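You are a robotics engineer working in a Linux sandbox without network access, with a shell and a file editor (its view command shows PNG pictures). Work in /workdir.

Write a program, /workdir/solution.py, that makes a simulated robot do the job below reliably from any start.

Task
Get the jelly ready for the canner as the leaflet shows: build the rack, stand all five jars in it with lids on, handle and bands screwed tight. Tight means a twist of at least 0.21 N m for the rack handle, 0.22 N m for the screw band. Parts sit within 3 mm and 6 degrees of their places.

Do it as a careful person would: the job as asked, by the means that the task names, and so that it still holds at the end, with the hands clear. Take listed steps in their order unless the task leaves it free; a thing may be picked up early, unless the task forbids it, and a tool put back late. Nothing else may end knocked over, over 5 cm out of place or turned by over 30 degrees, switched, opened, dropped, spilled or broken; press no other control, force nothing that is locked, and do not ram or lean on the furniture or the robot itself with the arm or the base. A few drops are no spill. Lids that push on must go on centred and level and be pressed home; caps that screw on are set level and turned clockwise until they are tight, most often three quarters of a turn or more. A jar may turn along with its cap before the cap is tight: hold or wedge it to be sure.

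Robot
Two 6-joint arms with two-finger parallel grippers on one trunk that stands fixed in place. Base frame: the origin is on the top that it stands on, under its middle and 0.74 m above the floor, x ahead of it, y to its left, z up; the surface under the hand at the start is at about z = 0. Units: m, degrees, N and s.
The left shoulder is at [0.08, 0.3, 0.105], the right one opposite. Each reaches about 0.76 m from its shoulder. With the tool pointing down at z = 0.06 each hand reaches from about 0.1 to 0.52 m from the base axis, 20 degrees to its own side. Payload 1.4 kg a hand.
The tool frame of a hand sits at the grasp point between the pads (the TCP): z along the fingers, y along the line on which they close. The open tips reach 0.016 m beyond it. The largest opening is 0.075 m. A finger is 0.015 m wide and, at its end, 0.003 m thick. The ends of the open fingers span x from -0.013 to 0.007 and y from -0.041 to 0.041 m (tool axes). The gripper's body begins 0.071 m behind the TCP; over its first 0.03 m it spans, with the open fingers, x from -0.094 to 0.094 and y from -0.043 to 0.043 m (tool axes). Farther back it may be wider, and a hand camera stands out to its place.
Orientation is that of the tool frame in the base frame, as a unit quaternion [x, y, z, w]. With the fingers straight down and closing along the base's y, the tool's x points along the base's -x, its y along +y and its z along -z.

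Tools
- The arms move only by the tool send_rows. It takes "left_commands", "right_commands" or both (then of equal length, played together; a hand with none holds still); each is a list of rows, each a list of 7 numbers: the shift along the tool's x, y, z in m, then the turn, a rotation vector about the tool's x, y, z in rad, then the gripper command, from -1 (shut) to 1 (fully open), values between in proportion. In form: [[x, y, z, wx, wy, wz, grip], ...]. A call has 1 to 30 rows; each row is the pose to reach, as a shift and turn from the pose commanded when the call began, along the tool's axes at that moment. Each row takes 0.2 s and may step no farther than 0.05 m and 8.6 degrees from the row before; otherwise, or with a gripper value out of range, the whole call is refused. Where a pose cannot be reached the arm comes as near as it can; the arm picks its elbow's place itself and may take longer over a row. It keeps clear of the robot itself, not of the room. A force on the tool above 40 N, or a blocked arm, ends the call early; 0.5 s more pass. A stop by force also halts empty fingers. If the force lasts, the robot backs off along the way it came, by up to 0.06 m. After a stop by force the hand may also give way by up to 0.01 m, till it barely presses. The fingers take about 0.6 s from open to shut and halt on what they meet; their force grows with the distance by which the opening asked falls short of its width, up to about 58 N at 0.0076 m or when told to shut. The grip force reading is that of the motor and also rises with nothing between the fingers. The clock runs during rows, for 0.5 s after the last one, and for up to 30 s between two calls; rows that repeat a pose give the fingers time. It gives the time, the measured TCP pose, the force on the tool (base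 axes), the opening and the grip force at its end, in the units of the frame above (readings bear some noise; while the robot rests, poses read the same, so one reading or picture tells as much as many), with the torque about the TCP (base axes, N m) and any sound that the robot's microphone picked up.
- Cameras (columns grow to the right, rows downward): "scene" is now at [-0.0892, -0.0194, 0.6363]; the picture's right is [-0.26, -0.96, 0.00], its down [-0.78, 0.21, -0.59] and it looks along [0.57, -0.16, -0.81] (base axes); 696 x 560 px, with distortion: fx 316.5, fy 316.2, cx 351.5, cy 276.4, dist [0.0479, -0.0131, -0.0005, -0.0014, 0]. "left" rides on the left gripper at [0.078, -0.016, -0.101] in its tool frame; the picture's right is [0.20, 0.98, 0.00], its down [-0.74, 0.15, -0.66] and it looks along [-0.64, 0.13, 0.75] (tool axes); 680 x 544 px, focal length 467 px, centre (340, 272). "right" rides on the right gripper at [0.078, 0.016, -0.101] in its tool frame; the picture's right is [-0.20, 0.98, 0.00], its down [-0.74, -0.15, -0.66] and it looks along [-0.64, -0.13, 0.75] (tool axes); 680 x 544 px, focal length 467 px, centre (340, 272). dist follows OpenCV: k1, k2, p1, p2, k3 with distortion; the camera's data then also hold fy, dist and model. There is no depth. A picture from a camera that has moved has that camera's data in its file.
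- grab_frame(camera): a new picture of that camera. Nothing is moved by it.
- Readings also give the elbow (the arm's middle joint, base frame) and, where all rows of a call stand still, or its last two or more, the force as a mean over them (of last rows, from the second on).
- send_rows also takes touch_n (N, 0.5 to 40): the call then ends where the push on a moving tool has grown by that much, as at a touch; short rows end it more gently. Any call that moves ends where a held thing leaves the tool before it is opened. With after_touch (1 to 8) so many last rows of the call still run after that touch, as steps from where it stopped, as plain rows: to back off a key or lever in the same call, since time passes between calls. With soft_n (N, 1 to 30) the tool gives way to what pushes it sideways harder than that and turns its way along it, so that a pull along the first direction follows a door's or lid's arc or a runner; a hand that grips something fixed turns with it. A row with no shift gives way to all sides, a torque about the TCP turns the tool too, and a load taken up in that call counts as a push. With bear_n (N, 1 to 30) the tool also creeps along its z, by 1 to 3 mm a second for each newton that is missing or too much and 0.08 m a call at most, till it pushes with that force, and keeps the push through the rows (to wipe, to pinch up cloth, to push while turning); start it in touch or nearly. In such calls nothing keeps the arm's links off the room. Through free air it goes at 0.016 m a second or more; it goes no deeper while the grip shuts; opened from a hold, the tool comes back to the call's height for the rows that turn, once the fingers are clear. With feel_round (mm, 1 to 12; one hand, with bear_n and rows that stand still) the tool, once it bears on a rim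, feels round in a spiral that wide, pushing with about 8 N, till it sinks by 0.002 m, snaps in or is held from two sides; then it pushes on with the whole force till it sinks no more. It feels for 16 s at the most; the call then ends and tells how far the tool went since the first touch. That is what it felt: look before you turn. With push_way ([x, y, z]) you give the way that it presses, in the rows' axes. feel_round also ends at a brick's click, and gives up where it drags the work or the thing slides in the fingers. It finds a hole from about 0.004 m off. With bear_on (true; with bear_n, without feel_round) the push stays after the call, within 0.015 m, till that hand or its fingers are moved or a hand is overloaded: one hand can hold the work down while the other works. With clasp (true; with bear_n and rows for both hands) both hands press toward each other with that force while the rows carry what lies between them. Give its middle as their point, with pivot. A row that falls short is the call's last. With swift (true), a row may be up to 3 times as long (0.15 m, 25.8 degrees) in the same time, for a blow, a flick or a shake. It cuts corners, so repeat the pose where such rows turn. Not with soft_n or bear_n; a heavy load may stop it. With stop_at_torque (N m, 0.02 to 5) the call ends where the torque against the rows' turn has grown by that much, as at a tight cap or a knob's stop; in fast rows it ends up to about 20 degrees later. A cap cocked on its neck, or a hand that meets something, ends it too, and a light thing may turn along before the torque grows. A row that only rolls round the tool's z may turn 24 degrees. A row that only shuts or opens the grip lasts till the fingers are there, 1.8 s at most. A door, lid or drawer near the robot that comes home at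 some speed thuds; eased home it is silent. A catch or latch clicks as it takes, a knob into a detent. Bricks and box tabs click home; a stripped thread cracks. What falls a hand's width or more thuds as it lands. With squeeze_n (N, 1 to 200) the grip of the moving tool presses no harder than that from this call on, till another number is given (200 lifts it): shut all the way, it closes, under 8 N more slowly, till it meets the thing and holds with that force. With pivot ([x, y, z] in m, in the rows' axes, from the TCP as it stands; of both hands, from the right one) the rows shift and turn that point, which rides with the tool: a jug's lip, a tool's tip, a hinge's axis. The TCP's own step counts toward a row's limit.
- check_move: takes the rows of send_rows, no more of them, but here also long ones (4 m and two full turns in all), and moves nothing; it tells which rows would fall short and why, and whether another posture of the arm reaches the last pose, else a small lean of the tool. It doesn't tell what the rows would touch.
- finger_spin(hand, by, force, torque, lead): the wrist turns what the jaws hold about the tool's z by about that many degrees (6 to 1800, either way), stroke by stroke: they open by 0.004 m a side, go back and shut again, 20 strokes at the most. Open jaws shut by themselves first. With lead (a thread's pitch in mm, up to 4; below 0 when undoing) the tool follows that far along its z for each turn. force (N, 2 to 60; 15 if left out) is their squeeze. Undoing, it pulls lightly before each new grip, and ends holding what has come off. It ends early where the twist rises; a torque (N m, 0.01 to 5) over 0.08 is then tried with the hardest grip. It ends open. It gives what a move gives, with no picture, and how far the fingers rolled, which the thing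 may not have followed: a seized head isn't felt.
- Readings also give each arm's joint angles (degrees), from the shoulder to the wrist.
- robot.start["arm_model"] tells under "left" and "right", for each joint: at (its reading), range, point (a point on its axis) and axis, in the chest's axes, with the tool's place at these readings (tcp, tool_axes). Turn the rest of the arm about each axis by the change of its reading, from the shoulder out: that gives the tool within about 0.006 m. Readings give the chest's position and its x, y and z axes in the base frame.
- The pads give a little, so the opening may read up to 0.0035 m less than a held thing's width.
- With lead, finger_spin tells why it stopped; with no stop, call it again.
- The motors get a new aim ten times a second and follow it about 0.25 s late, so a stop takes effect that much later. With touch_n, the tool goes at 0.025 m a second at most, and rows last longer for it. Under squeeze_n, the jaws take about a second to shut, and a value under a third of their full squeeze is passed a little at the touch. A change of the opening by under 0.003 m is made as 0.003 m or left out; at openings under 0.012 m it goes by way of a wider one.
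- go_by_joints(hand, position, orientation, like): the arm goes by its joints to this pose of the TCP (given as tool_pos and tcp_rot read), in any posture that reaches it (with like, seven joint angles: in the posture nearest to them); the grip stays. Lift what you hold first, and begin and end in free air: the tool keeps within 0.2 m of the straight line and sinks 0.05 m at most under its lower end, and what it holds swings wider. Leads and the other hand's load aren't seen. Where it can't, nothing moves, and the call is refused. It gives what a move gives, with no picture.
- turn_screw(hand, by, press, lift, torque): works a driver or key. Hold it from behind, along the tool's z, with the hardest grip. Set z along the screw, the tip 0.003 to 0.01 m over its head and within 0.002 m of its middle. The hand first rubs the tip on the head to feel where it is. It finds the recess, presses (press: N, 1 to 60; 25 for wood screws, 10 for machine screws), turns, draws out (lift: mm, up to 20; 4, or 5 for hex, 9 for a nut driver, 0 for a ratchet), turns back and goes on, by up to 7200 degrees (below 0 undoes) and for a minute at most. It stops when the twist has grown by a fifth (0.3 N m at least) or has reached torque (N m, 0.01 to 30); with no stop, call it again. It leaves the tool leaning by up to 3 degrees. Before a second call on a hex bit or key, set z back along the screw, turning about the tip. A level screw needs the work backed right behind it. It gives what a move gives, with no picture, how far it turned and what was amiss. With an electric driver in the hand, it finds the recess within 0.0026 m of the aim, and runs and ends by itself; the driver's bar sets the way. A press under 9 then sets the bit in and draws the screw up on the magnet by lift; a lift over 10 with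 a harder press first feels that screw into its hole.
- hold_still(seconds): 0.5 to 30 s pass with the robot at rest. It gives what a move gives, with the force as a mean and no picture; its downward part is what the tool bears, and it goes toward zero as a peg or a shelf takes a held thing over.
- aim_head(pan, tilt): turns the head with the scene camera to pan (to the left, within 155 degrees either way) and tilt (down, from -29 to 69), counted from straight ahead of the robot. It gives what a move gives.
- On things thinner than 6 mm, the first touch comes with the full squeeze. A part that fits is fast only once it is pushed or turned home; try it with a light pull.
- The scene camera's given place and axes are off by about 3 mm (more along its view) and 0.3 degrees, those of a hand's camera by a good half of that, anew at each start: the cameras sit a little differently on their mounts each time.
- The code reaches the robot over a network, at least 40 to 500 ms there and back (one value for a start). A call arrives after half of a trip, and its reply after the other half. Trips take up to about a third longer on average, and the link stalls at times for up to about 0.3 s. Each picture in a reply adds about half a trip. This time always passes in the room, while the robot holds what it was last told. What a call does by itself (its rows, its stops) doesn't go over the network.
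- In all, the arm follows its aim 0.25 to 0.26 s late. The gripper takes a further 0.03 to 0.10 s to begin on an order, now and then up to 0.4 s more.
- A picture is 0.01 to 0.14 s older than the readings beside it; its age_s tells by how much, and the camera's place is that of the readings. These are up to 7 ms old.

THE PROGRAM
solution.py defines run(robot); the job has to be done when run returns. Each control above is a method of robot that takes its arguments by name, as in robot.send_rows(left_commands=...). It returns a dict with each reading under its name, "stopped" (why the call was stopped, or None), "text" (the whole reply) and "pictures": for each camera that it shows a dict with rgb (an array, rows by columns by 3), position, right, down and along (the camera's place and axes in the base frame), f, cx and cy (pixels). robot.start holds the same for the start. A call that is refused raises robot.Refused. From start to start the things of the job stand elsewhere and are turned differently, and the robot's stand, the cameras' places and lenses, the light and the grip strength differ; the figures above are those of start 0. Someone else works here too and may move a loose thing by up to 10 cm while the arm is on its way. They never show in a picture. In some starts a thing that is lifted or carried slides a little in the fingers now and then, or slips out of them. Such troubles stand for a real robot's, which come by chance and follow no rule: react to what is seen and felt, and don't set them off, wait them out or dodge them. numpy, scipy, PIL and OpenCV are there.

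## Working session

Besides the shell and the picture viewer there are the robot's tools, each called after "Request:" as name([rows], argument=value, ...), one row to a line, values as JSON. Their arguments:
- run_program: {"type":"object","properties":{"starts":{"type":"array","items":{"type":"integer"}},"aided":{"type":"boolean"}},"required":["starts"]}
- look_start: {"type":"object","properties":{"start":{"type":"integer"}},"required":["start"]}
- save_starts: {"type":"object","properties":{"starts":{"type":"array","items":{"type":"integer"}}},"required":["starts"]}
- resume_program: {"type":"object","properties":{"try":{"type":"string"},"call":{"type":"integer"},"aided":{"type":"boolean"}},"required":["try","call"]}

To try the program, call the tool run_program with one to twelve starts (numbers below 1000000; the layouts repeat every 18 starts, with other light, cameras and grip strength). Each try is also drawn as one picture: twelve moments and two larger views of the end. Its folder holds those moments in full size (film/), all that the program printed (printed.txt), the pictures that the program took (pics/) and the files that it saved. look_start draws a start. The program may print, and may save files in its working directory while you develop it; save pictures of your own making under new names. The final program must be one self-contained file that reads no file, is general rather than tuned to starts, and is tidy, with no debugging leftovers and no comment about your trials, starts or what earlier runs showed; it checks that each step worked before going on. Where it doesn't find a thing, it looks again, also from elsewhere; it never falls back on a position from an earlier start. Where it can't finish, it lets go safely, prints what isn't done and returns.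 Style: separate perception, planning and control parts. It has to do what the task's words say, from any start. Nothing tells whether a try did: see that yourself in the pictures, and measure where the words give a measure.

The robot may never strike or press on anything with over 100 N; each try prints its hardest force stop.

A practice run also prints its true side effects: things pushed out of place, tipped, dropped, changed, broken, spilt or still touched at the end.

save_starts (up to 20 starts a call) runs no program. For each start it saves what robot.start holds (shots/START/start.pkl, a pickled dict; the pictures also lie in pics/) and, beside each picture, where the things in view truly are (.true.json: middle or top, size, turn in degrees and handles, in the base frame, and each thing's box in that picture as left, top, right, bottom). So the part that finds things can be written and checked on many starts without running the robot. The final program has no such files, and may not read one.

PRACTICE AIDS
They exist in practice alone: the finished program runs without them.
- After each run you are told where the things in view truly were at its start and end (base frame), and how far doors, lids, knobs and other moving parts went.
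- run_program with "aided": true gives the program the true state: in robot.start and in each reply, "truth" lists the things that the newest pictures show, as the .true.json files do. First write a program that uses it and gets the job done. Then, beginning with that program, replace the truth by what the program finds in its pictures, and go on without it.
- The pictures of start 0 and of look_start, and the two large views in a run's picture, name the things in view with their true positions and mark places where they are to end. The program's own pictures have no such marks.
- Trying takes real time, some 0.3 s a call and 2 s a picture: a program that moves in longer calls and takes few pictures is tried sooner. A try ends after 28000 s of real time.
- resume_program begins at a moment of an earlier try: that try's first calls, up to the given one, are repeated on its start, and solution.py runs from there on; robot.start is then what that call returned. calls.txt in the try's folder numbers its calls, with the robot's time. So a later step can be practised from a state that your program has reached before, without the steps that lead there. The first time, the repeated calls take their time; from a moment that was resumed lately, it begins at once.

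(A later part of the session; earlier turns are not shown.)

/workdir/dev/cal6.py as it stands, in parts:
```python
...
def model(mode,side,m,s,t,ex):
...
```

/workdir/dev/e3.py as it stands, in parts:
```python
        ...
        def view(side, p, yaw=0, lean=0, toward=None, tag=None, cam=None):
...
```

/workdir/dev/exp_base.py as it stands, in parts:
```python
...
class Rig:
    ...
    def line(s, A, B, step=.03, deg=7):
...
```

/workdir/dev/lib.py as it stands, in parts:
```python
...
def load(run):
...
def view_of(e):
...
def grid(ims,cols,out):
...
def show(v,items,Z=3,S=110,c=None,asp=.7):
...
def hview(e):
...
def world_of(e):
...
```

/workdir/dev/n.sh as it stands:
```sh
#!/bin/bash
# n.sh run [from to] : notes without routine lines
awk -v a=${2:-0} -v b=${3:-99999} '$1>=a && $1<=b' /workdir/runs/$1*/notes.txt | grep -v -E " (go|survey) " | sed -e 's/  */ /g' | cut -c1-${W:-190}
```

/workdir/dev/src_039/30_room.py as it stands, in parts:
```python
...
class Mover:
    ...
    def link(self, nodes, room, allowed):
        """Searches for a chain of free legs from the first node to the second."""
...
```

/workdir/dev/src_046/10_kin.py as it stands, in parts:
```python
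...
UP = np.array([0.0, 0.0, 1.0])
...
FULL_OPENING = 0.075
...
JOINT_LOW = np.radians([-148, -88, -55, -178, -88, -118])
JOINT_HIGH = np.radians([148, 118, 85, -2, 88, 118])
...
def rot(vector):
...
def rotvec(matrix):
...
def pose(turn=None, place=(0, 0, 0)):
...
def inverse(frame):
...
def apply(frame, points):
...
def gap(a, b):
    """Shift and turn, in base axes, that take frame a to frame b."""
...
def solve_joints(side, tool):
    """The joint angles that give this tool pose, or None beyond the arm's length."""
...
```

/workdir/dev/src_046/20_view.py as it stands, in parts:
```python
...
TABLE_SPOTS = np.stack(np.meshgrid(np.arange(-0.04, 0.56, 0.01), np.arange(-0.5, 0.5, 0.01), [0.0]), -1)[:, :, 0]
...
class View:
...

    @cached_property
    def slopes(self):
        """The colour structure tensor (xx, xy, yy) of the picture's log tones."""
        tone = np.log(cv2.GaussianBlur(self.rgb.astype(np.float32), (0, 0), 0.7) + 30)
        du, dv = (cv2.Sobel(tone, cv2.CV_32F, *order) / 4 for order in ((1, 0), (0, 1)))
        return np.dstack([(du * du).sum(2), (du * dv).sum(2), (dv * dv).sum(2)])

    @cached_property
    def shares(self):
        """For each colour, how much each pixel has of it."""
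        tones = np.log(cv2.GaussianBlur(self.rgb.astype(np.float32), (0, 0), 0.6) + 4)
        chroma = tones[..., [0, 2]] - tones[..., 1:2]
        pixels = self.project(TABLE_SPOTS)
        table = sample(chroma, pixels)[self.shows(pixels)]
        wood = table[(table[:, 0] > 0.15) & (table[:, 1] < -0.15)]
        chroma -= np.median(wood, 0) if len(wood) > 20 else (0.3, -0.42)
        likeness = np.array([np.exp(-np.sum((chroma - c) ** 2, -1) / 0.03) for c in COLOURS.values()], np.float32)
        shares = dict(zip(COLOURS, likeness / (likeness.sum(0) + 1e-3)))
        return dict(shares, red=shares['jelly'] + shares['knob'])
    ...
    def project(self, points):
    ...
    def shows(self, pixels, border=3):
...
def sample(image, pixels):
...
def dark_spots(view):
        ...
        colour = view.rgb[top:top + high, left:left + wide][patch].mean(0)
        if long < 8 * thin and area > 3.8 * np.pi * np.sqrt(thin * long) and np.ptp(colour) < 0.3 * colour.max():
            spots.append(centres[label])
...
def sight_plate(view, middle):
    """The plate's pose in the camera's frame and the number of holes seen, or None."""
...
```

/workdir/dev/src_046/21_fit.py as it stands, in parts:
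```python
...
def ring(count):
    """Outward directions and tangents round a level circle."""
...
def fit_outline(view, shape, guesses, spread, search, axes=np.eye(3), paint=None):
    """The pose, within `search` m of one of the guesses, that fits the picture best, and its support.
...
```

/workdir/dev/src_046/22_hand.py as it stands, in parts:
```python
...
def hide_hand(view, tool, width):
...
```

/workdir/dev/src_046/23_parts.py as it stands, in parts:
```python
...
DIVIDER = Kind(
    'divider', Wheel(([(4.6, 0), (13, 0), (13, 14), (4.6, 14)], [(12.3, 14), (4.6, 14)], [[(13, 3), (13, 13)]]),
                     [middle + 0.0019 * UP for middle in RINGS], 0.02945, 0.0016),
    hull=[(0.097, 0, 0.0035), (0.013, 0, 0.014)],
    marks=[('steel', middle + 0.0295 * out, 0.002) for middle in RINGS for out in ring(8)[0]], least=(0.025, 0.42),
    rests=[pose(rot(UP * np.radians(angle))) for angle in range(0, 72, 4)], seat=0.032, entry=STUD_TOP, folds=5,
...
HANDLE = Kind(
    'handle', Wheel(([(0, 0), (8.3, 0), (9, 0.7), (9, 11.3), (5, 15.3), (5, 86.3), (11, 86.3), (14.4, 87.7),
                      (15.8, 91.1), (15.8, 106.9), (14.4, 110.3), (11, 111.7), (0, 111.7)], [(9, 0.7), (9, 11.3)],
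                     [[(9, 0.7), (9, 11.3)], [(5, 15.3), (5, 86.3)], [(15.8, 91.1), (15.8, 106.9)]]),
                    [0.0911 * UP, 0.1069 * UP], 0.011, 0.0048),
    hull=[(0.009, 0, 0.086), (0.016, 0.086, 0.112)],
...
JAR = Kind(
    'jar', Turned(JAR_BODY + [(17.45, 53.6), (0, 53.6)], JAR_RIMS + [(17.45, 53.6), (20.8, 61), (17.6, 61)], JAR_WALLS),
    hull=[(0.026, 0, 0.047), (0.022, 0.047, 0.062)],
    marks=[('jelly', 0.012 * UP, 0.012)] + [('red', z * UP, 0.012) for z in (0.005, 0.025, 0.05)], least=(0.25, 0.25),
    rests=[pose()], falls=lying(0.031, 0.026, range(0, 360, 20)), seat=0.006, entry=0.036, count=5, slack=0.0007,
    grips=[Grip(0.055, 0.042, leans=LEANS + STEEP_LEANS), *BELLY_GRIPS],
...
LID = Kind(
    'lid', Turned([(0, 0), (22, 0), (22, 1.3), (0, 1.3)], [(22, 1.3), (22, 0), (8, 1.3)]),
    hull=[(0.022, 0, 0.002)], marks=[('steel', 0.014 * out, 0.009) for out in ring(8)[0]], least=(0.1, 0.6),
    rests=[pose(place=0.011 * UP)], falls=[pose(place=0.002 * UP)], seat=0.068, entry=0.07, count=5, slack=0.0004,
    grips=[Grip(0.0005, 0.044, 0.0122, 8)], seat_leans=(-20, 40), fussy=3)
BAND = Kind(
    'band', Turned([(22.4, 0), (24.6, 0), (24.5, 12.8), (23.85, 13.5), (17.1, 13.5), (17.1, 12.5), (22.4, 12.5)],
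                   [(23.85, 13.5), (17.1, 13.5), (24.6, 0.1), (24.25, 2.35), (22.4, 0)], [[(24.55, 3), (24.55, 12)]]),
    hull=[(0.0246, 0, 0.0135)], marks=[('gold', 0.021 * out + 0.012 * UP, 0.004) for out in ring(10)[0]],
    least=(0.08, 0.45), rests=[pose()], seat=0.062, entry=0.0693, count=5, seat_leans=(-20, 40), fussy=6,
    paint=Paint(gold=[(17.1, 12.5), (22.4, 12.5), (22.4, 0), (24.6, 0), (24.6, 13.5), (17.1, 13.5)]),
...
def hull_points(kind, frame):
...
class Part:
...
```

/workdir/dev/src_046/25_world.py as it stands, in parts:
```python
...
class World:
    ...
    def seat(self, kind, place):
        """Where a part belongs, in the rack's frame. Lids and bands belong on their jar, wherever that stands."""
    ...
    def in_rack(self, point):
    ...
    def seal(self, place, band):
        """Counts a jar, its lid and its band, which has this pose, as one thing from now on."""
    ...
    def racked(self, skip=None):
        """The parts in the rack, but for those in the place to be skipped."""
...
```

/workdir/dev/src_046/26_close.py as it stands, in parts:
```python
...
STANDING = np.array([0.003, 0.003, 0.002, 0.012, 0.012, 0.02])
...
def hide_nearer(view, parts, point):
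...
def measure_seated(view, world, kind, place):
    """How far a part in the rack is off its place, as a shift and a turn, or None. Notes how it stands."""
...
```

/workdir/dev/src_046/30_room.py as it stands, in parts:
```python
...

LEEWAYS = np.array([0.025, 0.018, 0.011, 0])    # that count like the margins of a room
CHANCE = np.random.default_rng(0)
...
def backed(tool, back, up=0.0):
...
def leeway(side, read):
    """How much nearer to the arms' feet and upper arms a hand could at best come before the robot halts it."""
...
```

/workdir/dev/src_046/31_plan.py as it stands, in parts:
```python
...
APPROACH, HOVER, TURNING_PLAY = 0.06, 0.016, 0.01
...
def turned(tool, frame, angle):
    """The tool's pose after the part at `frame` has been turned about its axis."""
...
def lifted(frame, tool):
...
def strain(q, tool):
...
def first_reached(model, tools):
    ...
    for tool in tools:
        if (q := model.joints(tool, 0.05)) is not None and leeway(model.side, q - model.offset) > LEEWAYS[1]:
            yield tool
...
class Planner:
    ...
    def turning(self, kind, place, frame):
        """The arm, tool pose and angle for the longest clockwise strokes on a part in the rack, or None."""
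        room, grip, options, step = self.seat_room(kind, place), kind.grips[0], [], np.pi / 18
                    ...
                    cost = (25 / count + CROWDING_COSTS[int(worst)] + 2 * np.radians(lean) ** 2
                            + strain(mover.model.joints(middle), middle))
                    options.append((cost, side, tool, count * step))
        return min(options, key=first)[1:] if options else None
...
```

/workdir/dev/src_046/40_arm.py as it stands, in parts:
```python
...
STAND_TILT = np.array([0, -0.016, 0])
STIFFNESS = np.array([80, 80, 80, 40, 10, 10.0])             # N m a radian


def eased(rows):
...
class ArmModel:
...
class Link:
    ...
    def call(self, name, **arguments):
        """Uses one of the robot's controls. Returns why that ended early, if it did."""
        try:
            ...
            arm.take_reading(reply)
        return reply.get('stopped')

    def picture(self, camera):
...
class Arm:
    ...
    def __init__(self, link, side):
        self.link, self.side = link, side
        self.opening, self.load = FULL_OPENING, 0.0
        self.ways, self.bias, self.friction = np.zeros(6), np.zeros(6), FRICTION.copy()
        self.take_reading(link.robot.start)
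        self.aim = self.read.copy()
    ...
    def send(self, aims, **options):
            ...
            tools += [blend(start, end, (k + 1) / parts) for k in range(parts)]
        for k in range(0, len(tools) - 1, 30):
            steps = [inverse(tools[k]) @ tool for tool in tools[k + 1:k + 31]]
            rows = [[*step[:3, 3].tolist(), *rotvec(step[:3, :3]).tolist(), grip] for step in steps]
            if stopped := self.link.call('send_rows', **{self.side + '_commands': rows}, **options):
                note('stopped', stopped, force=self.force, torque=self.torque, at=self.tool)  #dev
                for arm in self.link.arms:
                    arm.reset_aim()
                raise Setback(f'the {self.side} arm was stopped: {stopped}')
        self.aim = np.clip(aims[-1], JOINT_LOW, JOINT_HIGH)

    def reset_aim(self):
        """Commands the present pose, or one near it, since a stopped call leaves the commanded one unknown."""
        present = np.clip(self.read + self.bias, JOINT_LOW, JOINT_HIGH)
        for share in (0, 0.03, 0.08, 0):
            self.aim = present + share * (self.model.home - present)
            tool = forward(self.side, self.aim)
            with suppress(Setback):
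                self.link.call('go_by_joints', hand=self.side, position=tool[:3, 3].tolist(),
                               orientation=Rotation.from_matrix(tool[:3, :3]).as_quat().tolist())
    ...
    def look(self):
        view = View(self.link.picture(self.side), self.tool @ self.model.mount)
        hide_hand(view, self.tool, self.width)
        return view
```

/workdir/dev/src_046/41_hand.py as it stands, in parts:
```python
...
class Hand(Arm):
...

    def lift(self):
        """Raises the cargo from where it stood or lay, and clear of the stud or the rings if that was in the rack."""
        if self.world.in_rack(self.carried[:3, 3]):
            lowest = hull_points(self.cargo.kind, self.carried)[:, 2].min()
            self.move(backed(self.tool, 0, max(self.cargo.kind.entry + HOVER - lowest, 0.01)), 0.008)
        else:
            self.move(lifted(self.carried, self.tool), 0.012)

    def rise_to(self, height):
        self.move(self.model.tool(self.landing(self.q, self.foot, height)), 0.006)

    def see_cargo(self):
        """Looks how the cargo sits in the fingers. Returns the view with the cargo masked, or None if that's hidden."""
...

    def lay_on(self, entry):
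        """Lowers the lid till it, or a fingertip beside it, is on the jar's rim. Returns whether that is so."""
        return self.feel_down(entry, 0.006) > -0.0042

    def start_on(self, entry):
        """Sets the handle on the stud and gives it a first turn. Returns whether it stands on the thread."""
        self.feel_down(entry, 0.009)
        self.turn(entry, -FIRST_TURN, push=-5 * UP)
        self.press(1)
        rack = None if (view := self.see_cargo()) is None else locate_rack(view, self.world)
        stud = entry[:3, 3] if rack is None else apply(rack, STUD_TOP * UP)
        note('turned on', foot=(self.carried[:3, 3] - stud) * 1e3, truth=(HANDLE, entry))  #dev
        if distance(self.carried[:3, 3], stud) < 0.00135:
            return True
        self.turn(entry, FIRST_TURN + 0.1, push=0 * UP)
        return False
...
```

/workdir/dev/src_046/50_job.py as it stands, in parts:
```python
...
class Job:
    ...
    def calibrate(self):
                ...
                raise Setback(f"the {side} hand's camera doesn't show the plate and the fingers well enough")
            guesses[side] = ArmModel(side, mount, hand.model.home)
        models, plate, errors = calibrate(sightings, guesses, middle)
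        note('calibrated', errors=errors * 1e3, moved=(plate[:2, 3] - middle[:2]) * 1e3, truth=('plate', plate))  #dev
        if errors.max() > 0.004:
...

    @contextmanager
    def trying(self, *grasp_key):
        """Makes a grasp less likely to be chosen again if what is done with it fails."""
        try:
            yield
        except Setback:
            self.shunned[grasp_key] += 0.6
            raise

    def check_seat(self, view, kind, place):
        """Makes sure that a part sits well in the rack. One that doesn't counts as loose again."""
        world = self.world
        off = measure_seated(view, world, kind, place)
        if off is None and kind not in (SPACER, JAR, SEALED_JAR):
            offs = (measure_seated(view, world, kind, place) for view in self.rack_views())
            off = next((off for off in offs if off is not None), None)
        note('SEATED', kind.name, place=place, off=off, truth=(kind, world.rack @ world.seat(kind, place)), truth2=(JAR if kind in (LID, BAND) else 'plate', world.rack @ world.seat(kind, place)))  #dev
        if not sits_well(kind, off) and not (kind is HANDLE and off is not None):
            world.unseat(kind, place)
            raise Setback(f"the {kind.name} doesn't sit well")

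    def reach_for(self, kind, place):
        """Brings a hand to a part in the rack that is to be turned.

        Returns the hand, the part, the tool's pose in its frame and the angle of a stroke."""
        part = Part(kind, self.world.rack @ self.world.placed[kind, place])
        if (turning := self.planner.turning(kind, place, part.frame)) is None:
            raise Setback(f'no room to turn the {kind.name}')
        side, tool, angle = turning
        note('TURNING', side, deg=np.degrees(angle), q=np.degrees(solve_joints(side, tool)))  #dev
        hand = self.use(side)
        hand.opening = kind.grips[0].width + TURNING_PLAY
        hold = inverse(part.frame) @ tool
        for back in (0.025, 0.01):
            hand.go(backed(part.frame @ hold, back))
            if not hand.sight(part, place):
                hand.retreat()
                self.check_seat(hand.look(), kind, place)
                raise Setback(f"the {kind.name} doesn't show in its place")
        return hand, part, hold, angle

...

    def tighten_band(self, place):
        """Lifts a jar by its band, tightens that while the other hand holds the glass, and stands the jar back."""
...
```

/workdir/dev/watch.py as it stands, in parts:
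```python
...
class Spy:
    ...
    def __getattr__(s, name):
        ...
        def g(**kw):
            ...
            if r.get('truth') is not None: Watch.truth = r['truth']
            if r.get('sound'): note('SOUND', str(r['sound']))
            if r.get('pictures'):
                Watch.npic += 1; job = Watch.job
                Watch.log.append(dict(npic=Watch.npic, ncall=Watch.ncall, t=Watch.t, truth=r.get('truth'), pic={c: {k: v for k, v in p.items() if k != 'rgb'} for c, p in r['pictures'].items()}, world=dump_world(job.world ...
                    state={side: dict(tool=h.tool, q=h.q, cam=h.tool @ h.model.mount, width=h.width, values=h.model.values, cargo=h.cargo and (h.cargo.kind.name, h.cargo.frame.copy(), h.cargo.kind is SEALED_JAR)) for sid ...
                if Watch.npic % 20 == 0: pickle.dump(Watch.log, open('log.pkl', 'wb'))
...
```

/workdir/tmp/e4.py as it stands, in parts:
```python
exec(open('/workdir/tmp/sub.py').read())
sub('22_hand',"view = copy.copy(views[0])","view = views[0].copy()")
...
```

```bash
cd /workdir; cat > tmp/e1.py <<'E'
exec(open('/workdir/tmp/sub.py').read())
# colour cast
sub('20_view',"np.ptp(colour) < 0.3 * colour.max()","np.ptp(colour) < 0.42 * colour.max()")
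between('20_view',"    @cached_property\n    def shares(self):","        likeness =",'''    @cached_property
    def chroma(self):
        tones = np.log(cv2.GaussianBlur(self.rgb.astype(np.float32), (0, 0), 0.6) + 4)
        return tones[..., [0, 2]] - tones[..., 1:2]

    @cached_property
    def wood(self):
        """The chroma of the table in this picture, which tells the camera's colour cast."""
        pixels = self.project(TABLE_SPOTS)
        table = sample(self.chroma, pixels)[self.shows(pixels)]
        wood = table[(table[:, 0] > 0.12) & (table[:, 1] < -0.25) & (table[:, 0] - table[:, 1] > 0.5)]
        return np.median(wood, 0) if len(wood) > 20 else np.array([0.3, -0.42])

    @cached_property
    def shares(self):
        """For each colour, how much each pixel has of it."""
        chroma = self.chroma - self.wood
''')
sub('40_arm','''        hide_hand(view, self.tool, self.width)
        return view''','''        hide_hand(view, self.tool, self.width)
        if self.wood is not None:
            view.wood = self.wood
        return view''')
sub('40_arm','''        self.opening, self.load = FULL_OPENING, 0.0
''','''        self.opening, self.load = FULL_OPENING, 0.0
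        self.wood = None    # how the table's colour looks to its camera
''')
sub('50_job','''            guesses[side] = ArmModel(side, mount, hand.model.home)
''','''            guesses[side] = ArmModel(side, mount, hand.model.home)
            hand.wood = np.median([view.wood for view in views], 0)
''')
# shortfalls
sub('40_arm','''        """Uses one of the robot's controls. Returns why that ended early, if it did."""''','''        """Uses one of the robot's controls and returns the reply."""''')
sub('40_arm',"        return reply.get('stopped')\n","        return reply\n")
between('40_arm',"        for k in range(0, len(tools) - 1, 30):","    def reset_aim",'''        for k in range(0, len(tools) - 1, 30):
            steps = [inverse(tools[k]) @ tool for tool in tools[k + 1:k + 31]]
            rows = [[*step[:3, 3].tolist(), *rotvec(step[:3, :3]).tolist(), grip] for step in steps]
            reply = self.link.call('send_rows', **{self.side + '_commands': rows}, **options)
            if stopped := reply.get('stopped'):
                note('stopped', stopped, force=self.force, torque=self.torque, at=self.tool)  #dev
                for arm in self.link.arms:
                    arm.reset_aim()
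                raise Setback(f'the {self.side} arm was stopped: {stopped}')
        self.aim = np.clip(aims[-1], JOINT_LOW, JOINT_HIGH)
        astray = np.abs(self.aim - self.read).max()
        if astray > 0.1: note('LAG', by=np.degrees(self.aim - self.read))  #dev
        if astray > MOST_LAG or 'hand out of reach' in reply['text']:
            self.reset_aim()
        if astray > MOST_LAG:
            raise Setback(f'the {self.side} arm has fallen short of its aim')

''')
sub('40_arm',"STIFFNESS = np.array([80, 80, 80, 40, 10, 10.0])             # N m a radian\n","STIFFNESS = np.array([80, 80, 80, 40, 10, 10.0])             # N m a radian\nMOST_LAG = 0.22    # a joint that ends farther from its aim has been held back\n")
sub('/workdir/dev/watch.py',"            if r.get('sound'): note('SOUND', str(r['sound']))\n","            if r.get('sound'): note('SOUND', str(r['sound']))\n            for l in r.get('text', '').split('\\n'):\n                if 'short by' in l or 'out of reach' in l or 'itself' in l: note('SHORT', l[:260])\n")
sub('30_room',"LEEWAYS = np.array([0.025, 0.018, 0.011, 0])","LEEWAYS = np.array([0.026, 0.02, 0.015, 0])")
sub('31_plan',"leeway(model.side, q - model.offset) > LEEWAYS[1]:","leeway(model.side, q - model.offset) > 0.018:")
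# shunning in turning
sub('31_plan','''        """The arm, tool pose and angle for the longest clockwise strokes on a part in the rack, or None."""''','''        """The arm, lean, tool pose and angle for the longest clockwise strokes on a part in the rack, or None."""''')
sub('31_plan','''                            + strain(mover.model.joints(middle), middle))
                    options.append((cost, side, tool, count * step))''','''                            + strain(mover.model.joints(middle), middle) + 3 * self.shunned[kind, place, side, lean])
                    options.append((cost, side, lean, tool, count * step))''')
between('50_job',"    def reach_for(self, kind, place):","    def tighten_band(self, place):",'''    @contextmanager
    def turning(self, kind, place):
        """Brings a hand to a part in the rack that is to be turned.

        Gives the hand, the part, the tool's pose in its frame and the angle of a stroke."""
        part = Part(kind, self.world.rack @ self.world.placed[kind, place])
        if (turning := self.planner.turning(kind, place, part.frame)) is None:
            raise Setback(f'no room to turn the {kind.name}')
        side, lean, tool, angle = turning
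        note('TURNING', side, deg=np.degrees(angle), q=np.degrees(solve_joints(side, tool)))  #dev
        hand = self.use(side)
        hand.opening = kind.grips[0].width + TURNING_PLAY
        hold = inverse(part.frame) @ tool
        with self.trying(kind, place, side, lean):
            for back in (0.025, 0.01):
                hand.go(backed(part.frame @ hold, back))
                if not hand.sight(part, place):
                    hand.retreat()
                    self.check_seat(hand.look(), kind, place)
                    raise Setback(f"the {kind.name} doesn't show in its place")
            yield hand, part, hold, angle

    def tighten_handle(self, place):
        """Screws the handle down, feeling for the twist, and bearing on the plate so that it doesn't turn along."""
        with self.turning(HANDLE, place) as (hand, part, hold, angle):
            for _ in range(int(MOST_RUN / angle)):
                self.world.handle_turn += angle
                near_end = self.world.handle_turn > FREE_RUN
                halts = np.linspace(0, angle, int(angle / 0.18) + 2 if near_end else 3)[1:]
                if hand.stroke(part, hold, halts, 14 if near_end else 6):
                    break
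                hand.sight(part, place)
            else:
                raise Setback("the handle doesn't get tight")
        note('HANDLE TIGHT', total=np.degrees(self.world.handle_turn))  #dev
        self.world.tight.add((HANDLE, place))
        hand.retreat(0.025)
        off = measure_seated(self.find_rack(), self.world, DIVIDER, place)
        note('SEATED clamped', off=off, truth=(DIVIDER, self.world.rack), truth2=('plate', self.world.rack))  #dev

    def run_down(self, place):
        """Screws a band down as far as it goes before the jar turns along, and makes sure that it has caught."""
        with self.turning(BAND, place) as (hand, part, hold, angle):
            count, high = int(np.ceil(RUN_DOWN / angle)), part.frame[2, 3]
            for _ in range(count):
                hand.stroke(part, hold, [RUN_DOWN / count], 8)
                hand.sight(part, place)
        note('RUN DOWN', high=1e3 * high, now=1e3 * part.frame[2, 3], truth=(BAND, part.frame))  #dev
        if part.frame[2, 3] > min(high - 0.002, BAND.seat):
            hand.seize(part, BAND.grips[0], part.frame @ hold)
            del self.world.placed[BAND, place]
            if not hand.jar_follows(place):
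                raise Setback("the band hasn't caught its thread")
        self.world.seal(place, part.frame)
        if hand.cargo:
            hand.let_go()

''')
# lid
between('41_hand',"    def lay_on(self, entry):","    def start_on",'''    def lay_on(self, entry):
        """Lowers the lid onto the jar's rim. Returns whether it lies there.

        If a fingertip beside it lands on the rim first, it falls the last bit and is then pinched into line."""
        if (sunk := self.feel_down(entry, 0.006)) < -0.0042:
            return False
        if sunk < 0.001:
            self.rise_to(self.carried[2, 3] + 0.0012)
            self.open(self.grip.width + 0.005)
            self.lower(self.foot, entry[2, 3] - 0.003)
            self.shut(self.grip.squeeze)
            note('pinched', w=1e3 * self.width, z=1e3 * (self.carried - entry)[2, 3], truth=(LID, entry))  #dev
        return True

''')
between('41_hand',"    def lift(self):","    def rise_to",'''    def lift(self):
        """Raises the cargo from where it stood or lay, and clear of the stud or the rings if that was in the rack."""
        tool = lifted(self.carried, self.tool)
        if self.world.in_rack(self.carried[:3, 3]):
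            lowest = hull_points(self.cargo.kind, self.carried)[:, 2].min()
            tool = backed(self.tool, 0, max(self.cargo.kind.entry + HOVER - lowest, 0.01))
        if self.model.joints(tool, -0.02) is None:
            self.rise_to(apply(tool, self.foot)[2])
        else:
            self.move(tool, 0.008)

''')
E
python3 tmp/e1.py && python3 - <<'E'
exec(open('/workdir/dev/lib.py').read())
for r in ('046_start136','046_start130','046_start134','046_start129'):
    log,P=load(r)
    for cam in ('scene','left','right'):
        es=[e for e in P[1:] if e['cam']==cam][:7]
        print(r,cam,[np.round(view_of(e).wood,2).tolist() for e in es][:7])
log,P=load('046_start136')
print([ (e['cam'],(sight_plate(view_of(e),e['world']['rack'][:3,3]) or (0,0))[1]) for e in P[2:30] if e['cam']!='scene'])
E
W=170 dev/n.sh 046_start132 | grep -n -i "lid" | sed -n 28,62p
```

```text
046_start136 scene [[0.3700000047683716, -0.5199999809265137], [0.3700000047683716, -0.5199999809265137], [0.3700000047683716, -0.5199999809265137], [0.3700000047683716, -0.5199999809265137], [0.3700000047683716, -0.5199999809265137], [0.3700000047683716, -0.5199999809265137], [0.3700000047683716, -0.5199999809265137]]
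046_start136 left [[0.4300000071525574, -0.5600000023841858], [0.4399999976158142, -0.5699999928474426], [0.4399999976158142, -0.5799999833106995], [0.4399999976158142, -0.5699999928474426], [0.4399999976158142, -0.5799999833106995], [0.4399999976158142, -0.5699999928474426], [0.4300000071525574, -0.5600000023841858]]
046_start136 right []
046_start130 scene [[0.25999999046325684, -0.38999998569488525], [0.25999999046325684, -0.38999998569488525], [0.25999999046325684, -0.38999998569488525], [0.25999999046325684, -0.38999998569488525], [0.25999999046325684, -0.38999998569488525], [0.27000001072883606, -0.38999998569488525], [0.25999999046325684, -0.38999998569488525]]
046_start130 left [[0.3100000023841858, -0.4099999964237213], [0.3100000023841858, -0.4099999964237213], [0.3199999928474426, -0.4099999964237213], [0.3100000023841858, -0.4099999964237213], [0.3199999928474426, -0.4099999964237213], [0.3199999928474426, -0.4099999964237213], [0.3100000023841858, -0.4000000059604645]]
046_start130 right [[0.30000001192092896, -0.38999998569488525], [0.30000001192092896, -0.4000000059604645], [0.3100000023841858, -0.41999998688697815], [0.30000001192092896, -0.38999998569488525], [0.30000001192092896, -0.38999998569488525], [0.28999999165534973, -0.38999998569488525], [0.3100000023841858, -0.4099999964237213]]
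046_start134 scene [[0.30000001192092896, -0.4399999976158142], [0.30000001192092896, -0.4399999976158142], [0.28999999165534973, -0.4399999976158142], [0.30000001192092896, -0.4399999976158142], [0.30000001192092896, -0.4399999976158142], [0.30000001192092896, -0.4399999976158142], [0.30000001192092896, -0.4399999976158142]]
046_start134 left [[0.33000001311302185, -0.44999998807907104], [0.3400000035762787, -0.44999998807907104], [0.3400000035762787, -0.44999998807907104], [0.33000001311302185, -0.4399999976158142], [0.33000001311302185, -0.44999998807907104], [0.33000001311302185, -0.4399999976158142], [0.3199999928474426, -0.44999998807907104]]
046_start134 right [[0.25, -0.41999998688697815], [0.25999999046325684, -0.4099999964237213], [0.25999999046325684, -0.4099999964237213], [0.25999999046325684, -0.4099999964237213], [0.25999999046325684, -0.4099999964237213], [0.25999999046325684, -0.41999998688697815], [0.25999999046325684, -0.41999998688697815]]
046_start129 scene [[0.33000001311302185, -0.4099999964237213], [0.33000001311302185, -0.4099999964237213], [0.33000001311302185, -0.4099999964237213], [0.33000001311302185, -0.4099999964237213], [0.3400000035762787, -0.4099999964237213], [0.3400000035762787, -0.4099999964237213], [0.33000001311302185, -0.4099999964237213]]
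046_start129 left [[0.33000001311302185, -0.4399999976158142], [0.3400000035762787, -0.4399999976158142], [0.33000001311302185, -0.4399999976158142], [0.3400000035762787, -0.4399999976158142], [0.33000001311302185, -0.4399999976158142], [0.33000001311302185, -0.4399999976158142], [0.33000001311302185, -0.4399999976158142]]
046_start129 right [[0.3199999928474426, -0.4300000071525574], [0.33000001311302185, -0.4300000071525574], [0.33000001311302185, -0.4300000071525574], [0.33000001311302185, -0.4300000071525574], [0.33000001311302185, -0.4300000071525574], [0.3400000035762787, -0.4399999976158142], [0.33000001311302185, -0.4300000071525574]]
[('left', 63), ('left', 64), ('left', 47), ('left', 64), ('left', 51), ('left', 66), ('left', 63), ('left', 64), ('left', 63), ('left', 45), ('left', 64), ('left', 50), ('left', 66), ('left', 63), ('left', 65), ('left', 64), ('left', 46), ('left', 66), ('left', 51), ('left', 0), ('left', 62), ('left', 64), ('left', 62), ('left', 46), ('left', 65)]
375: 1501 #777 p198 in hand lid fit=0.77 moved=(-0.0 -0.0 0.1|0.0 -0.0 -0.0)
379: 1508 #781 p198 lowered sunk=-6.65 off=[0.06 -0.62] T[lid -5,+1 z74 y-131 t1]
380: 1511 #784 p199 in hand lid fit=0.75 moved=(-0.1 -0.0 0.1|0.0 -0.1 -0.0)
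384: 1516 #786 p199 lowered sunk=-6.33 off=[1.10 0.20] T[lid -4,+1 z74 y-130 t1]
385: 1518 #789 p200 in hand lid fit=0.80 moved=(0.0 0.0 -0.0|0.0 0.0 -0.0)
389: 1526 #793 p200 lowered sunk=-6.24 off=[0.68 -0.33] T[lid -4,-0 z74 y-129 t1]
390: 1528 #796 p201 in hand lid fit=0.79 moved=(0.0 0.0 -0.1|-0.1 0.8 0.0)
394: 1538 #801 p201 lowered sunk=-6.45 off=[1.04 1.25] T[lid -2,+1 z75 y-130 t0]
395: 1544 #806 p202 in hand lid fit=0.79 moved=(-0.1 0.0 0.0|-0.3 -0.4 0.1)
396: 1549 #808 p202 set down (405,78,20.8 t0) T[lid -4,-1 z17 y-90 t0]
398: 1573 #819 p205 HOP lid left grip0 lean-20 from (258,259,19.0 t0) to 2 (365,-58,68.0 t0) cost 2.0 q[-15 18 22 -21 -2 5]
399: 1605 #823 p206 locate lid fit=0.93 (247,252,19.5 t0) moved=(-10.2 -6.5 0.5|-0.0 0.1 0.0) T[lid -0,+1 z17 y-90 t0]
400: 1606 #825 p207 locate lid fit=0.89 (248,253,19.0 t0) moved=(0.1 0.5 -0.5|0.0 0.4 0.0) T[lid -1,+0 z17 y-90 t0]
402: 1618 #831 p208 in hand lid fit=0.92 moved=(-0.5 0.3 -0.8|0.1 0.4 0.1)
406: 1626 #835 p208 lowered sunk=1.52 off=[-0.24 0.82] T[lid -3,+2 z66 y-9 t1]
408: 1630 #839 p209 SEATED lid place=2 off=(-0.6 0.2 0.4|1.2 -0.1 0.0) T[lid -3,+0 z66 y-9 t0] T[jel -3,+1 z6 y-173 t0]
409: 1630 #840 p210 HOP lid left grip0 lean20 from (403,78,19.0 t0) to 3 (312,-114,68.0 t0) cost 2.2 q[-33 23 8 -51 -1 -3]
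410: 1636 #842 p211 locate lid fit=0.83 (402,76,18.9 t0) moved=(-0.4 -2.2 -0.1|-0.2 -0.1 -0.0) T[lid -3,+1 z17 y-90 t0]
411: 1637 #844 p212 locate lid fit=0.90 (403,77,19.0 t0) moved=(0.1 0.6 0.1|-0.2 -0.1 -0.0) T[lid -4,+0 z17 y-90 t0]
413: 1649 #850 p213 in hand lid fit=0.84 moved=(-0.2 0.2 -0.9|-0.1 0.0 0.0)
416: 1650 #852 p214 in hand lid fit=0.78 moved=(0.1 0.0 -0.2|0.1 -0.0 -0.0)
419: 1652 #854 p215 in hand lid fit=0.80 moved=(0.1 -0.0 -0.1|-0.1 0.1 0.0)
423: 1655 #855 p215 lowered sunk=-5.50 off=[-0.25 -1.29] T[lid -3,-1 z74 y-71 t1]
424: 1658 #858 p216 in hand lid fit=0.78 moved=(0.1 0.0 -0.1|0.0 0.1 -0.0)
428: 1664 #861 p216 lowered sunk=-5.53 off=[0.29 -1.60] T[lid -3,-1 z74 y-73 t1]
429: 1666 #864 p217 in hand lid fit=0.81 moved=(-0.0 -0.0 0.0|0.0 -0.0 -0.0)
432: 1668 #866 p218 in hand lid fit=0.79 moved=(-0.1 -0.0 0.1|-0.0 -0.1 0.0)
436: 1674 #869 p218 lowered sunk=-6.25 off=[0.13 -1.09] T[lid -5,-2 z74 y-71 t1]
437: 1677 #872 p219 in hand lid fit=0.80 moved=(-0.0 0.0 0.0|0.0 0.0 -0.0)
441: 1683 #875 p219 lowered sunk=3.15 off=[-0.56 -0.68] T[lid -2,+1 z66 y-71 t0]
443: 1687 #879 p220 SEATED lid place=3 off=(0.5 1.8 -1.3|0.3 0.2 0.0) T[lid -2,+1 z66 y-71 t0] T[jel -3,+1 z6 y-89 t0]
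444: 1687 #880 p221 HOP lid right grip0 lean30 from (333,169,19.0 t0) to 4 (352,-181,68.0 t0) cost 3.0 q[ 60 44 -23 -51 0 0]
445: 1710 #886 p222 locate lid fit=0.74 (329,167,21.8 t1) moved=(-4.7 -2.2 2.8|0.5 -0.5 -0.0) T[lid -7,-2 z17 y-90 t0]
446: 1711 #888 p223 locate lid fit=0.77 (328,167,22.5 t1) moved=(-0.3 0.2 0.7|0.4 -0.5 -0.0) T[lid -6,-2 z17 y-90 t0]
448: 1727 #896 p224 in hand lid fit=0.83 moved=(0.1 -0.3 -0.8|0.4 -0.5 -0.2)
```

```bash
cd /workdir; W=150 dev/n.sh 046_start132 1735 2300 | grep -E "SETBACK|SEATED|HOP|locate|beneath|set down" | cut -c1-150 | head -34
```

```text
 1737 #903 p225 SEATED lid place=4 off=(-2.2 0.3 -0.7|0.1 0.1 0.0) T[lid -5,+2 z66 y-85 t0] T[jel -5,+2 z6 y-167 t0]
 1737 #904 p226 HOP lid left grip0 lean-0 from (334,258,19.0 t0) to None (329,77,19.0 t0) cost 4.6 q[-13 13 22 -35 0 27]
 1756 #909 p227 locate lid fit=0.89 (325,252,18.7 t0) moved=(-9.7 -6.0 -0.3|-0.1 -0.1 -0.0) T[lid -2,+1 z17 y-90 t0]
 1758 #911 p228 locate lid fit=0.88 (324,252,18.4 t0) moved=(-0.0 -0.1 -0.2|-0.3 0.0 -0.0) T[lid -2,+1 z17 y-90 t0]
 1776 #921 p229 set down (331,78,18.2 t0) T[lid -2,+1 z17 y-90 t0]
 1779 #925 p230 HOP lid right grip0 lean10 from (329,77,19.0 t0) to 1 (437,-85,68.0 t0) cost 1.6 q[ 54 46 -30 -25 4 24]
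 1797 #930 p231 locate lid fit=0.89 (334,79,20.6 t0) moved=(4.8 1.7 1.6|0.2 -0.3 -0.0) T[lid -7,-1 z17 y-90 t0]
 1799 #932 p232 locate lid fit=0.89 (333,79,20.6 t0) moved=(-1.2 0.6 0.0|0.1 -0.2 -0.0) T[lid -6,-1 z17 y-90 t0]
 1829 #952 p236 SEATED lid place=1 off=(2.0 -0.4 0.1|0.3 -0.3 -0.0) T[lid -5,-4 z63 y-108 t14] T[jel -4,+1 z6 y48 t0]
 1829 #953 p237 HOP lid right grip0 lean20 from (508,-100,11.0 t0) to 0 (427,-164,68.0 t0) cost 12.8 q[ 26 47 -29 -29 16 54]
 1836 #956 p238 locate lid fit=0.23 (527,-106,13.2 t0) moved=(19.1 -6.4 2.2|-0.1 -0.2 -0.0) T[lid -92,+11 z61 y-111 t14]
 1836 #956 p238 SETBACK the lid is not where it was take:2288 < install:2677 < attempt:2849
 1865 #968 p242 HOP lid right grip0 lean20 from (509,-110,11.0 t0) to 0 (427,-164,68.0 t0) cost 13.7 q[ 23 41 -18 -43 -3 -7]
 1874 #970 p243 locate lid fit=0.22 (527,-121,12.7 t0) moved=(17.7 -10.9 1.7|-0.0 -0.5 -0.0) T[lid -92,+26 z61 y-111 t14]
 1874 #970 p243 SETBACK the lid is not where it was take:2288 < install:2677 < attempt:2849
 2042 #1039 p274 HOP lid right grip0 lean10 from (362,-56,68.0 t0) to 0 (428,-164,68.0 t0) cost 4.7 q[ 39 26 -8 -27 -3 -19]
 2048 #1043 p275 locate lid fit=0.80 (366,-56,68.3 t0) moved=(3.8 0.2 0.3|0.2 -0.2 -0.0) T[lid -6,-1 z66 y-9 t0]
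 2050 #1045 p276 locate lid fit=0.81 (365,-56,68.4 t0) moved=(-0.6 0.5 0.2|0.2 -0.2 0.0) T[lid -5,-1 z66 y-9 t0]
 2074 #1058 p278 SEATED lid place=0 off=(0.7 -1.3 -0.9|0.1 0.0 0.0) T[lid -3,-0 z66 y-129 t0] T[jel -3,+1 z6 y85 t0]
 2076 #1060 p279 HOP band right grip0 lean-0 from (243,-479,8.0 t0) to 2 (363,-57,62.0 t0) cost 1.0 q[-44 10 26 -37 0 -4]
 2082 #1062 p280 locate band fit=0.75 (238,-475,7.2 t0) moved=(-5.2 4.0 -0.8|0.1 0.4 -0.0) T[ban +18,+562 z8 y-7 t0]
 2084 #1064 p281 locate band fit=0.78 (238,-475,7.0 t0) moved=(0.7 0.2 -0.2|-0.1 -0.0 0.0) T[ban +18,+562 z8 y-7 t0]
 2099 #1071 p282 beneath off=(-1.8 3.5 1.4|1.1 0.4 -0.0)
 2116 #1083 p284 SEATED band place=2 off=(1.4 0.3 2.2|0.2 0.2 0.0) T[ban -109,+143 z8 y-7 t0] T[jel -4,+1 z6 y-173 t0]
 2189 #1126 p292 locate sealed jar fit=0.75 (362,-53,8.0 t1) moved=(-0.7 -0.5 2.0|0.6 -0.3 0.0) T[jel -4,-0 z6 y158 t0]
 2273 #1173 p298 SEATED sealed jar place=2 off=(0.7 -0.0 0.9|0.6 0.3 0.0) T[jel -4,-1 z6 y158 t0] T[pla +9,-65 z0 y12 t0]
 2273 #1174 p299 HOP band right grip0 lean-0 from (261,-314,8.0 t0) to 0 (423,-162,62.0 t0) cost 1.1 q[ -3 -1 39 -38 0 -3]
 2283 #1177 p300 locate band fit=0.79 (256,-313,8.6 t1) moved=(-5.1 1.8 0.6|-0.1 0.5 0.0) T[ban +0,+400 z8 y-7 t0]
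 2285 #1179 p301 locate band fit=0.81 (257,-313,8.2 t0) moved=(0.7 -0.2 -0.4|0.1 -0.1 0.0) T[ban -1,+400 z8 y-7 t0]
 2296 #1185 p302 beneath off=(0.3 -0.8 -0.5|0.3 0.7 -0.0)
```

```bash
cd /workdir; cat > tmp/lt.py <<'E'
exec(open('/workdir/dev/lib.py').read())
import re
rows=[]
for d in sorted(glob.glob('runs/04[46]*')):
    log,P=load(os.path.basename(d))
    for l in open(d+'/notes.txt'):
        if 'SEATED lid' not in l: continue
        n=int(re.search(r' p(\d+) ',l).group(1)); place=int(re.search(r'place=(\d)',l).group(1)); m=re.search(r'T\[lid (\S+),(\S+) z(\d+) y\S+ t(\d+)',l)
        if n>=len(P) or not m: continue
        e=P[n]; w=world_of(e)
        if e['cam']=='scene' or (JAR,place) not in w.placed: continue
        v,_=hview(e); seat=w.rack@w.seat(LID,place); hide_nearer(v,w.racked(place),seat[:3,3])
        f0,a=fit_outline(v,LID.shape,[seat],STANDING,0.007); f0,a=fit_outline(v,LID.shape,[f0,seat],(0.004,0.004,0.002,0.08,0.08,0.001),0.015)
        g=[pose(rot(0.22*np.cross(way,UP))@seat[:3,:3],seat[:3,3]+0.005*way-0.003*UP) for way in ring(8)[0]]
        f1,b=fit_outline(v,LID.shape,g,(0.002,0.002,0.001,0.04,0.04,0.04),0.004)
        t=lambda f:np.degrees(np.arccos(f[2,2]))
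        rows.append((int(m.group(4)),d[-12:],n,a,t(f0),1e3*np.hypot(*gap(seat,f0)[:2]),b,t(f1)))
for r in sorted(rows,key=lambda r:r[6]*(r[7]>6)-r[3],reverse=True)[:22]: print('true t%d %s p%d level %.2f t%.0f off %.1f | tilted %.2f t%.0f'%r)
print('other tilted:')
for r in sorted(rows,key=lambda r:r[6]*(r[7]>6)-r[3],reverse=True)[22:]:
    if r[0]>3: print('true t%d %s p%d level %.2f t%.0f off %.1f | tilted %.2f t%.0f'%r)
print(len(rows))
E
python3 tmp/lt.py
```

```text
true t9 046_start130 p262 level 0.50 t1 off 2.3 | tilted 0.47 t10
true t9 044_start123 p107 level 0.42 t2 off 3.8 | tilted 0.38 t13
true t7 046_start132 p418 level 0.46 t8 off 3.8 | tilted 0.34 t12
true t4 044_start119 p116 level 0.48 t1 off 0.7 | tilted 0.35 t12
true t0 046_start139 p199 level 0.65 t1 off 1.0 | tilted 0.50 t13
true t0 044_start127 p138 level 0.68 t1 off 1.0 | tilted 0.52 t12
true t5 046_start130 p205 level 0.68 t0 off 3.1 | tilted 0.52 t13
true t0 044_start120 p109 level 0.67 t1 off 2.0 | tilted 0.51 t12
true t0 046_start139 p205 level 0.70 t1 off 1.0 | tilted 0.52 t12
true t4 046_start135 p127 level 0.72 t2 off 0.8 | tilted 0.52 t13
true t0 046_start131 p108 level 0.57 t0 off 1.3 | tilted 0.38 t12
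true t0 044_start123 p117 level 0.83 t1 off 2.1 | tilted 0.62 t12
true t0 046_start139 p194 level 0.77 t0 off 1.0 | tilted 0.56 t12
true t0 044_start127 p144 level 0.76 t2 off 1.6 | tilted 0.55 t13
true t0 044_start118 p120 level 0.77 t1 off 2.2 | tilted 0.55 t12
true t0 044_start117 p122 level 0.81 t0 off 2.3 | tilted 0.58 t12
true t0 044_start119 p105 level 0.76 t1 off 1.5 | tilted 0.54 t12
true t0 046_start131 p114 level 0.76 t1 off 1.6 | tilted 0.53 t13
true t6 044_start114 p146 level 0.57 t4 off 5.1 | tilted 0.34 t14
true t0 044_start120 p89 level 0.70 t0 off 1.9 | tilted 0.46 t13
true t0 046_start132 p209 level 0.87 t1 off 0.6 | tilted 0.63 t12
true t0 044_start127 p127 level 0.73 t0 off 0.6 | tilted 0.48 t12
other tilted:
true t8 046_start132 p158 level 0.85 t7 off 5.3 | tilted 0.60 t12
true t5 044_start114 p141 level 0.81 t2 off 1.5 | tilted 0.52 t13
true t5 044_start117 p133 level 0.65 t3 off 3.1 | tilted 0.31 t14
true t4 046_start131 p102 level 0.73 t3 off 1.3 | tilted 0.36 t13
true t14 046_start132 p236 level 0.73 t0 off 2.0 | tilted 0.29 t13
true t4 046_start133 p118 level 0.88 t4 off 3.8 | tilted 0.39 t12
true t5 046_start130 p181 level 0.87 t5 off 0.4 | tilted 0.36 t12
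121
```

```bash
cd /workdir; W=150 dev/n.sh 046_start132 2700 4300 | grep -E "SETBACK|SEATED|HOP|locate|beneath|set down|racked|tilted" | cut -c1-140 | sed -n 14,48p; python3 - <<'E'
exec(open('/workdir/dev/lib.py').read())
ims=[]
for r,n,pl in (('046_start132',236,1),('046_start130',262,None),('046_start132',418,1),('046_start132',158,None)):
    log,P=load(r); e=P[n]; v,t=hview(e); c=v.project(apply(t,(0,0,0.045)))
    ims.append(show(v,[(LID.shape,pose(place=(9,9,9)))],2,110,c))
grid(ims,2,'o')
E
```

```text
 2862 #1541 p374 racked fit=0.69 moved=(-1.9 -0.2 0.6|0.0 0.1 0.0)
 2862 #1541 p374 SEATED band place=4 off=(-1.3 -1.5 0.6|-0.0 0.1 0.0) T[ban -4,-1 z62 y133 t0] T[jel -4,-1 z6 y-167 t0]
 2870 #1544 p375 racked fit=0.69 moved=(1.7 -1.2 0.2|0.4 0.3 0.0)
 2873 #1547 p376 racked fit=0.74 moved=(-0.5 -0.5 -0.4|0.4 0.1 -0.0)
 2884 #1554 p377 racked fit=0.73 moved=(0.8 0.4 -0.2|0.3 0.1 -0.0)
 2894 #1561 p378 racked fit=0.70 moved=(-0.0 0.2 -0.6|0.3 0.2 -0.0)
 2905 #1568 p379 racked fit=0.69 moved=(0.0 0.5 -0.9|0.3 0.2 -0.0)
 2915 #1575 p380 racked fit=0.74 moved=(0.2 0.0 -0.6|0.5 0.2 -0.0)
 2926 #1582 p381 racked fit=0.72 moved=(0.5 -0.2 -0.6|0.4 0.1 -0.0)
 2936 #1589 p382 racked fit=0.71 moved=(-0.3 -0.2 -1.1|0.3 0.2 0.0)
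 2947 #1596 p383 racked fit=0.73 moved=(-0.2 -0.1 -0.5|0.4 0.2 0.0)
 2956 #1600 p384 locate sealed jar fit=0.70 (350,-178,6.7 t0) moved=(-0.5 1.1 0.7|-0.2 -0.1 0.0) T[jel -2,-0 z6 y172 t0]
 3051 #1657 p391 racked fit=0.67 moved=(-0.1 -0.0 0.4|-0.1 0.1 0.0)
 3051 #1657 p391 SEATED sealed jar place=4 off=(-0.0 -0.1 0.4|-0.2 -0.0 0.0) T[jel -2,-1 z6 y161 t0] T[pla +24,+60 z0 y12 t0]
 3051 #1658 p392 HOP band right grip0 lean-20 from (126,-368,0.0 t0) to None (190,-92,0.0 t0) cost 12.9 q[-11 -10 56 -29 10 -30]
 3064 #1662 p393 locate band fit=0.75 (127,-370,1.9 t1) moved=(0.3 -2.7 1.9|-0.1 0.7 -0.0) T[ban +221,+190 z57 y5 t0]
 3066 #1664 p394 locate band fit=0.73 (127,-370,1.6 t0) moved=(0.4 0.7 -0.3|-0.3 -0.0 0.0) T[ban +221,+189 z57 y5 t0]
 3069 #1666 p394 SETBACK the hand doesn't get to the band close_on:2262 < seize:2274 < take:2300 < install:2677 < attempt:2849
 3080 #1672 p395 HOP band right grip0 lean-30 from (127,-370,1.6 t0) to None (205,-167,0.0 t0) cost 13.3 q[ -8 2 52 -27 14 -25]
 3091 #1675 p396 locate band fit=0.84 (128,-370,2.9 t0) moved=(0.8 -0.5 1.2|-0.1 0.1 -0.0) T[ban +220,+190 z57 y5 t0]
 3093 #1677 p397 locate band fit=0.85 (128,-369,2.4 t0) moved=(0.4 0.5 -0.5|0.0 0.0 -0.0) T[ban +220,+189 z57 y5 t0]
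 3111 #1686 p398 set down (207,-174,3.3 t3) T[ban +104,+54 z57 y70 t0]
 3115 #1690 p399 HOP band right grip0 lean10 from (205,-167,0.0 t0) to 1 (434,-83,62.0 t0) cost 1.9 q[ 41 -12 49 -46 5 30]
 3121 #1693 p400 locate band fit=0.86 (207,-173,0.9 t1) moved=(1.5 -5.5 0.9|0.1 -0.7 -0.0) T[ban +103,+60 z57 y70 t0]
 3122 #1695 p401 locate band fit=0.87 (206,-173,1.3 t1) moved=(-0.5 0.0 0.5|0.1 -0.6 0.0) T[ban +103,+60 z57 y70 t0]
 3135 #1702 p402 racked fit=0.54 moved=(3.4 -2.7 0.5|0.1 0.0 -0.0)
 3137 #1704 p403 racked fit=0.46 moved=(-0.0 0.9 0.2|0.0 -0.0 -0.0)
 3137 #1704 p403 racked fit=0.43 moved=(3.6 -1.6 1.3|-0.3 -0.0 0.0)
 3137 #1704 p403 beneath off=(2.1 -0.1 1.4|0.1 -0.5 0.0)
 3149 #1711 p404 tilted on foot=[2.0 1.9 5.8] T[ban -88,-95 z57 y5 t0]
 3153 #1715 p406 racked fit=0.48 moved=(-1.5 2.3 0.6|-0.1 0.2 0.0)
 3155 #1717 p407 racked fit=0.51 moved=(1.0 -2.8 0.4|0.1 0.1 -0.0)
 3156 #1719 p408 racked fit=0.46 moved=(0.8 -0.4 0.1|0.0 0.0 -0.0)
 3156 #1719 p408 racked fit=0.53 moved=(-0.4 0.6 -0.3|-2.9 0.1 -0.0)
 3156 #1719 p408 beneath off=(0.6 0.4 1.0|-2.1 -2.4 0.0)
```

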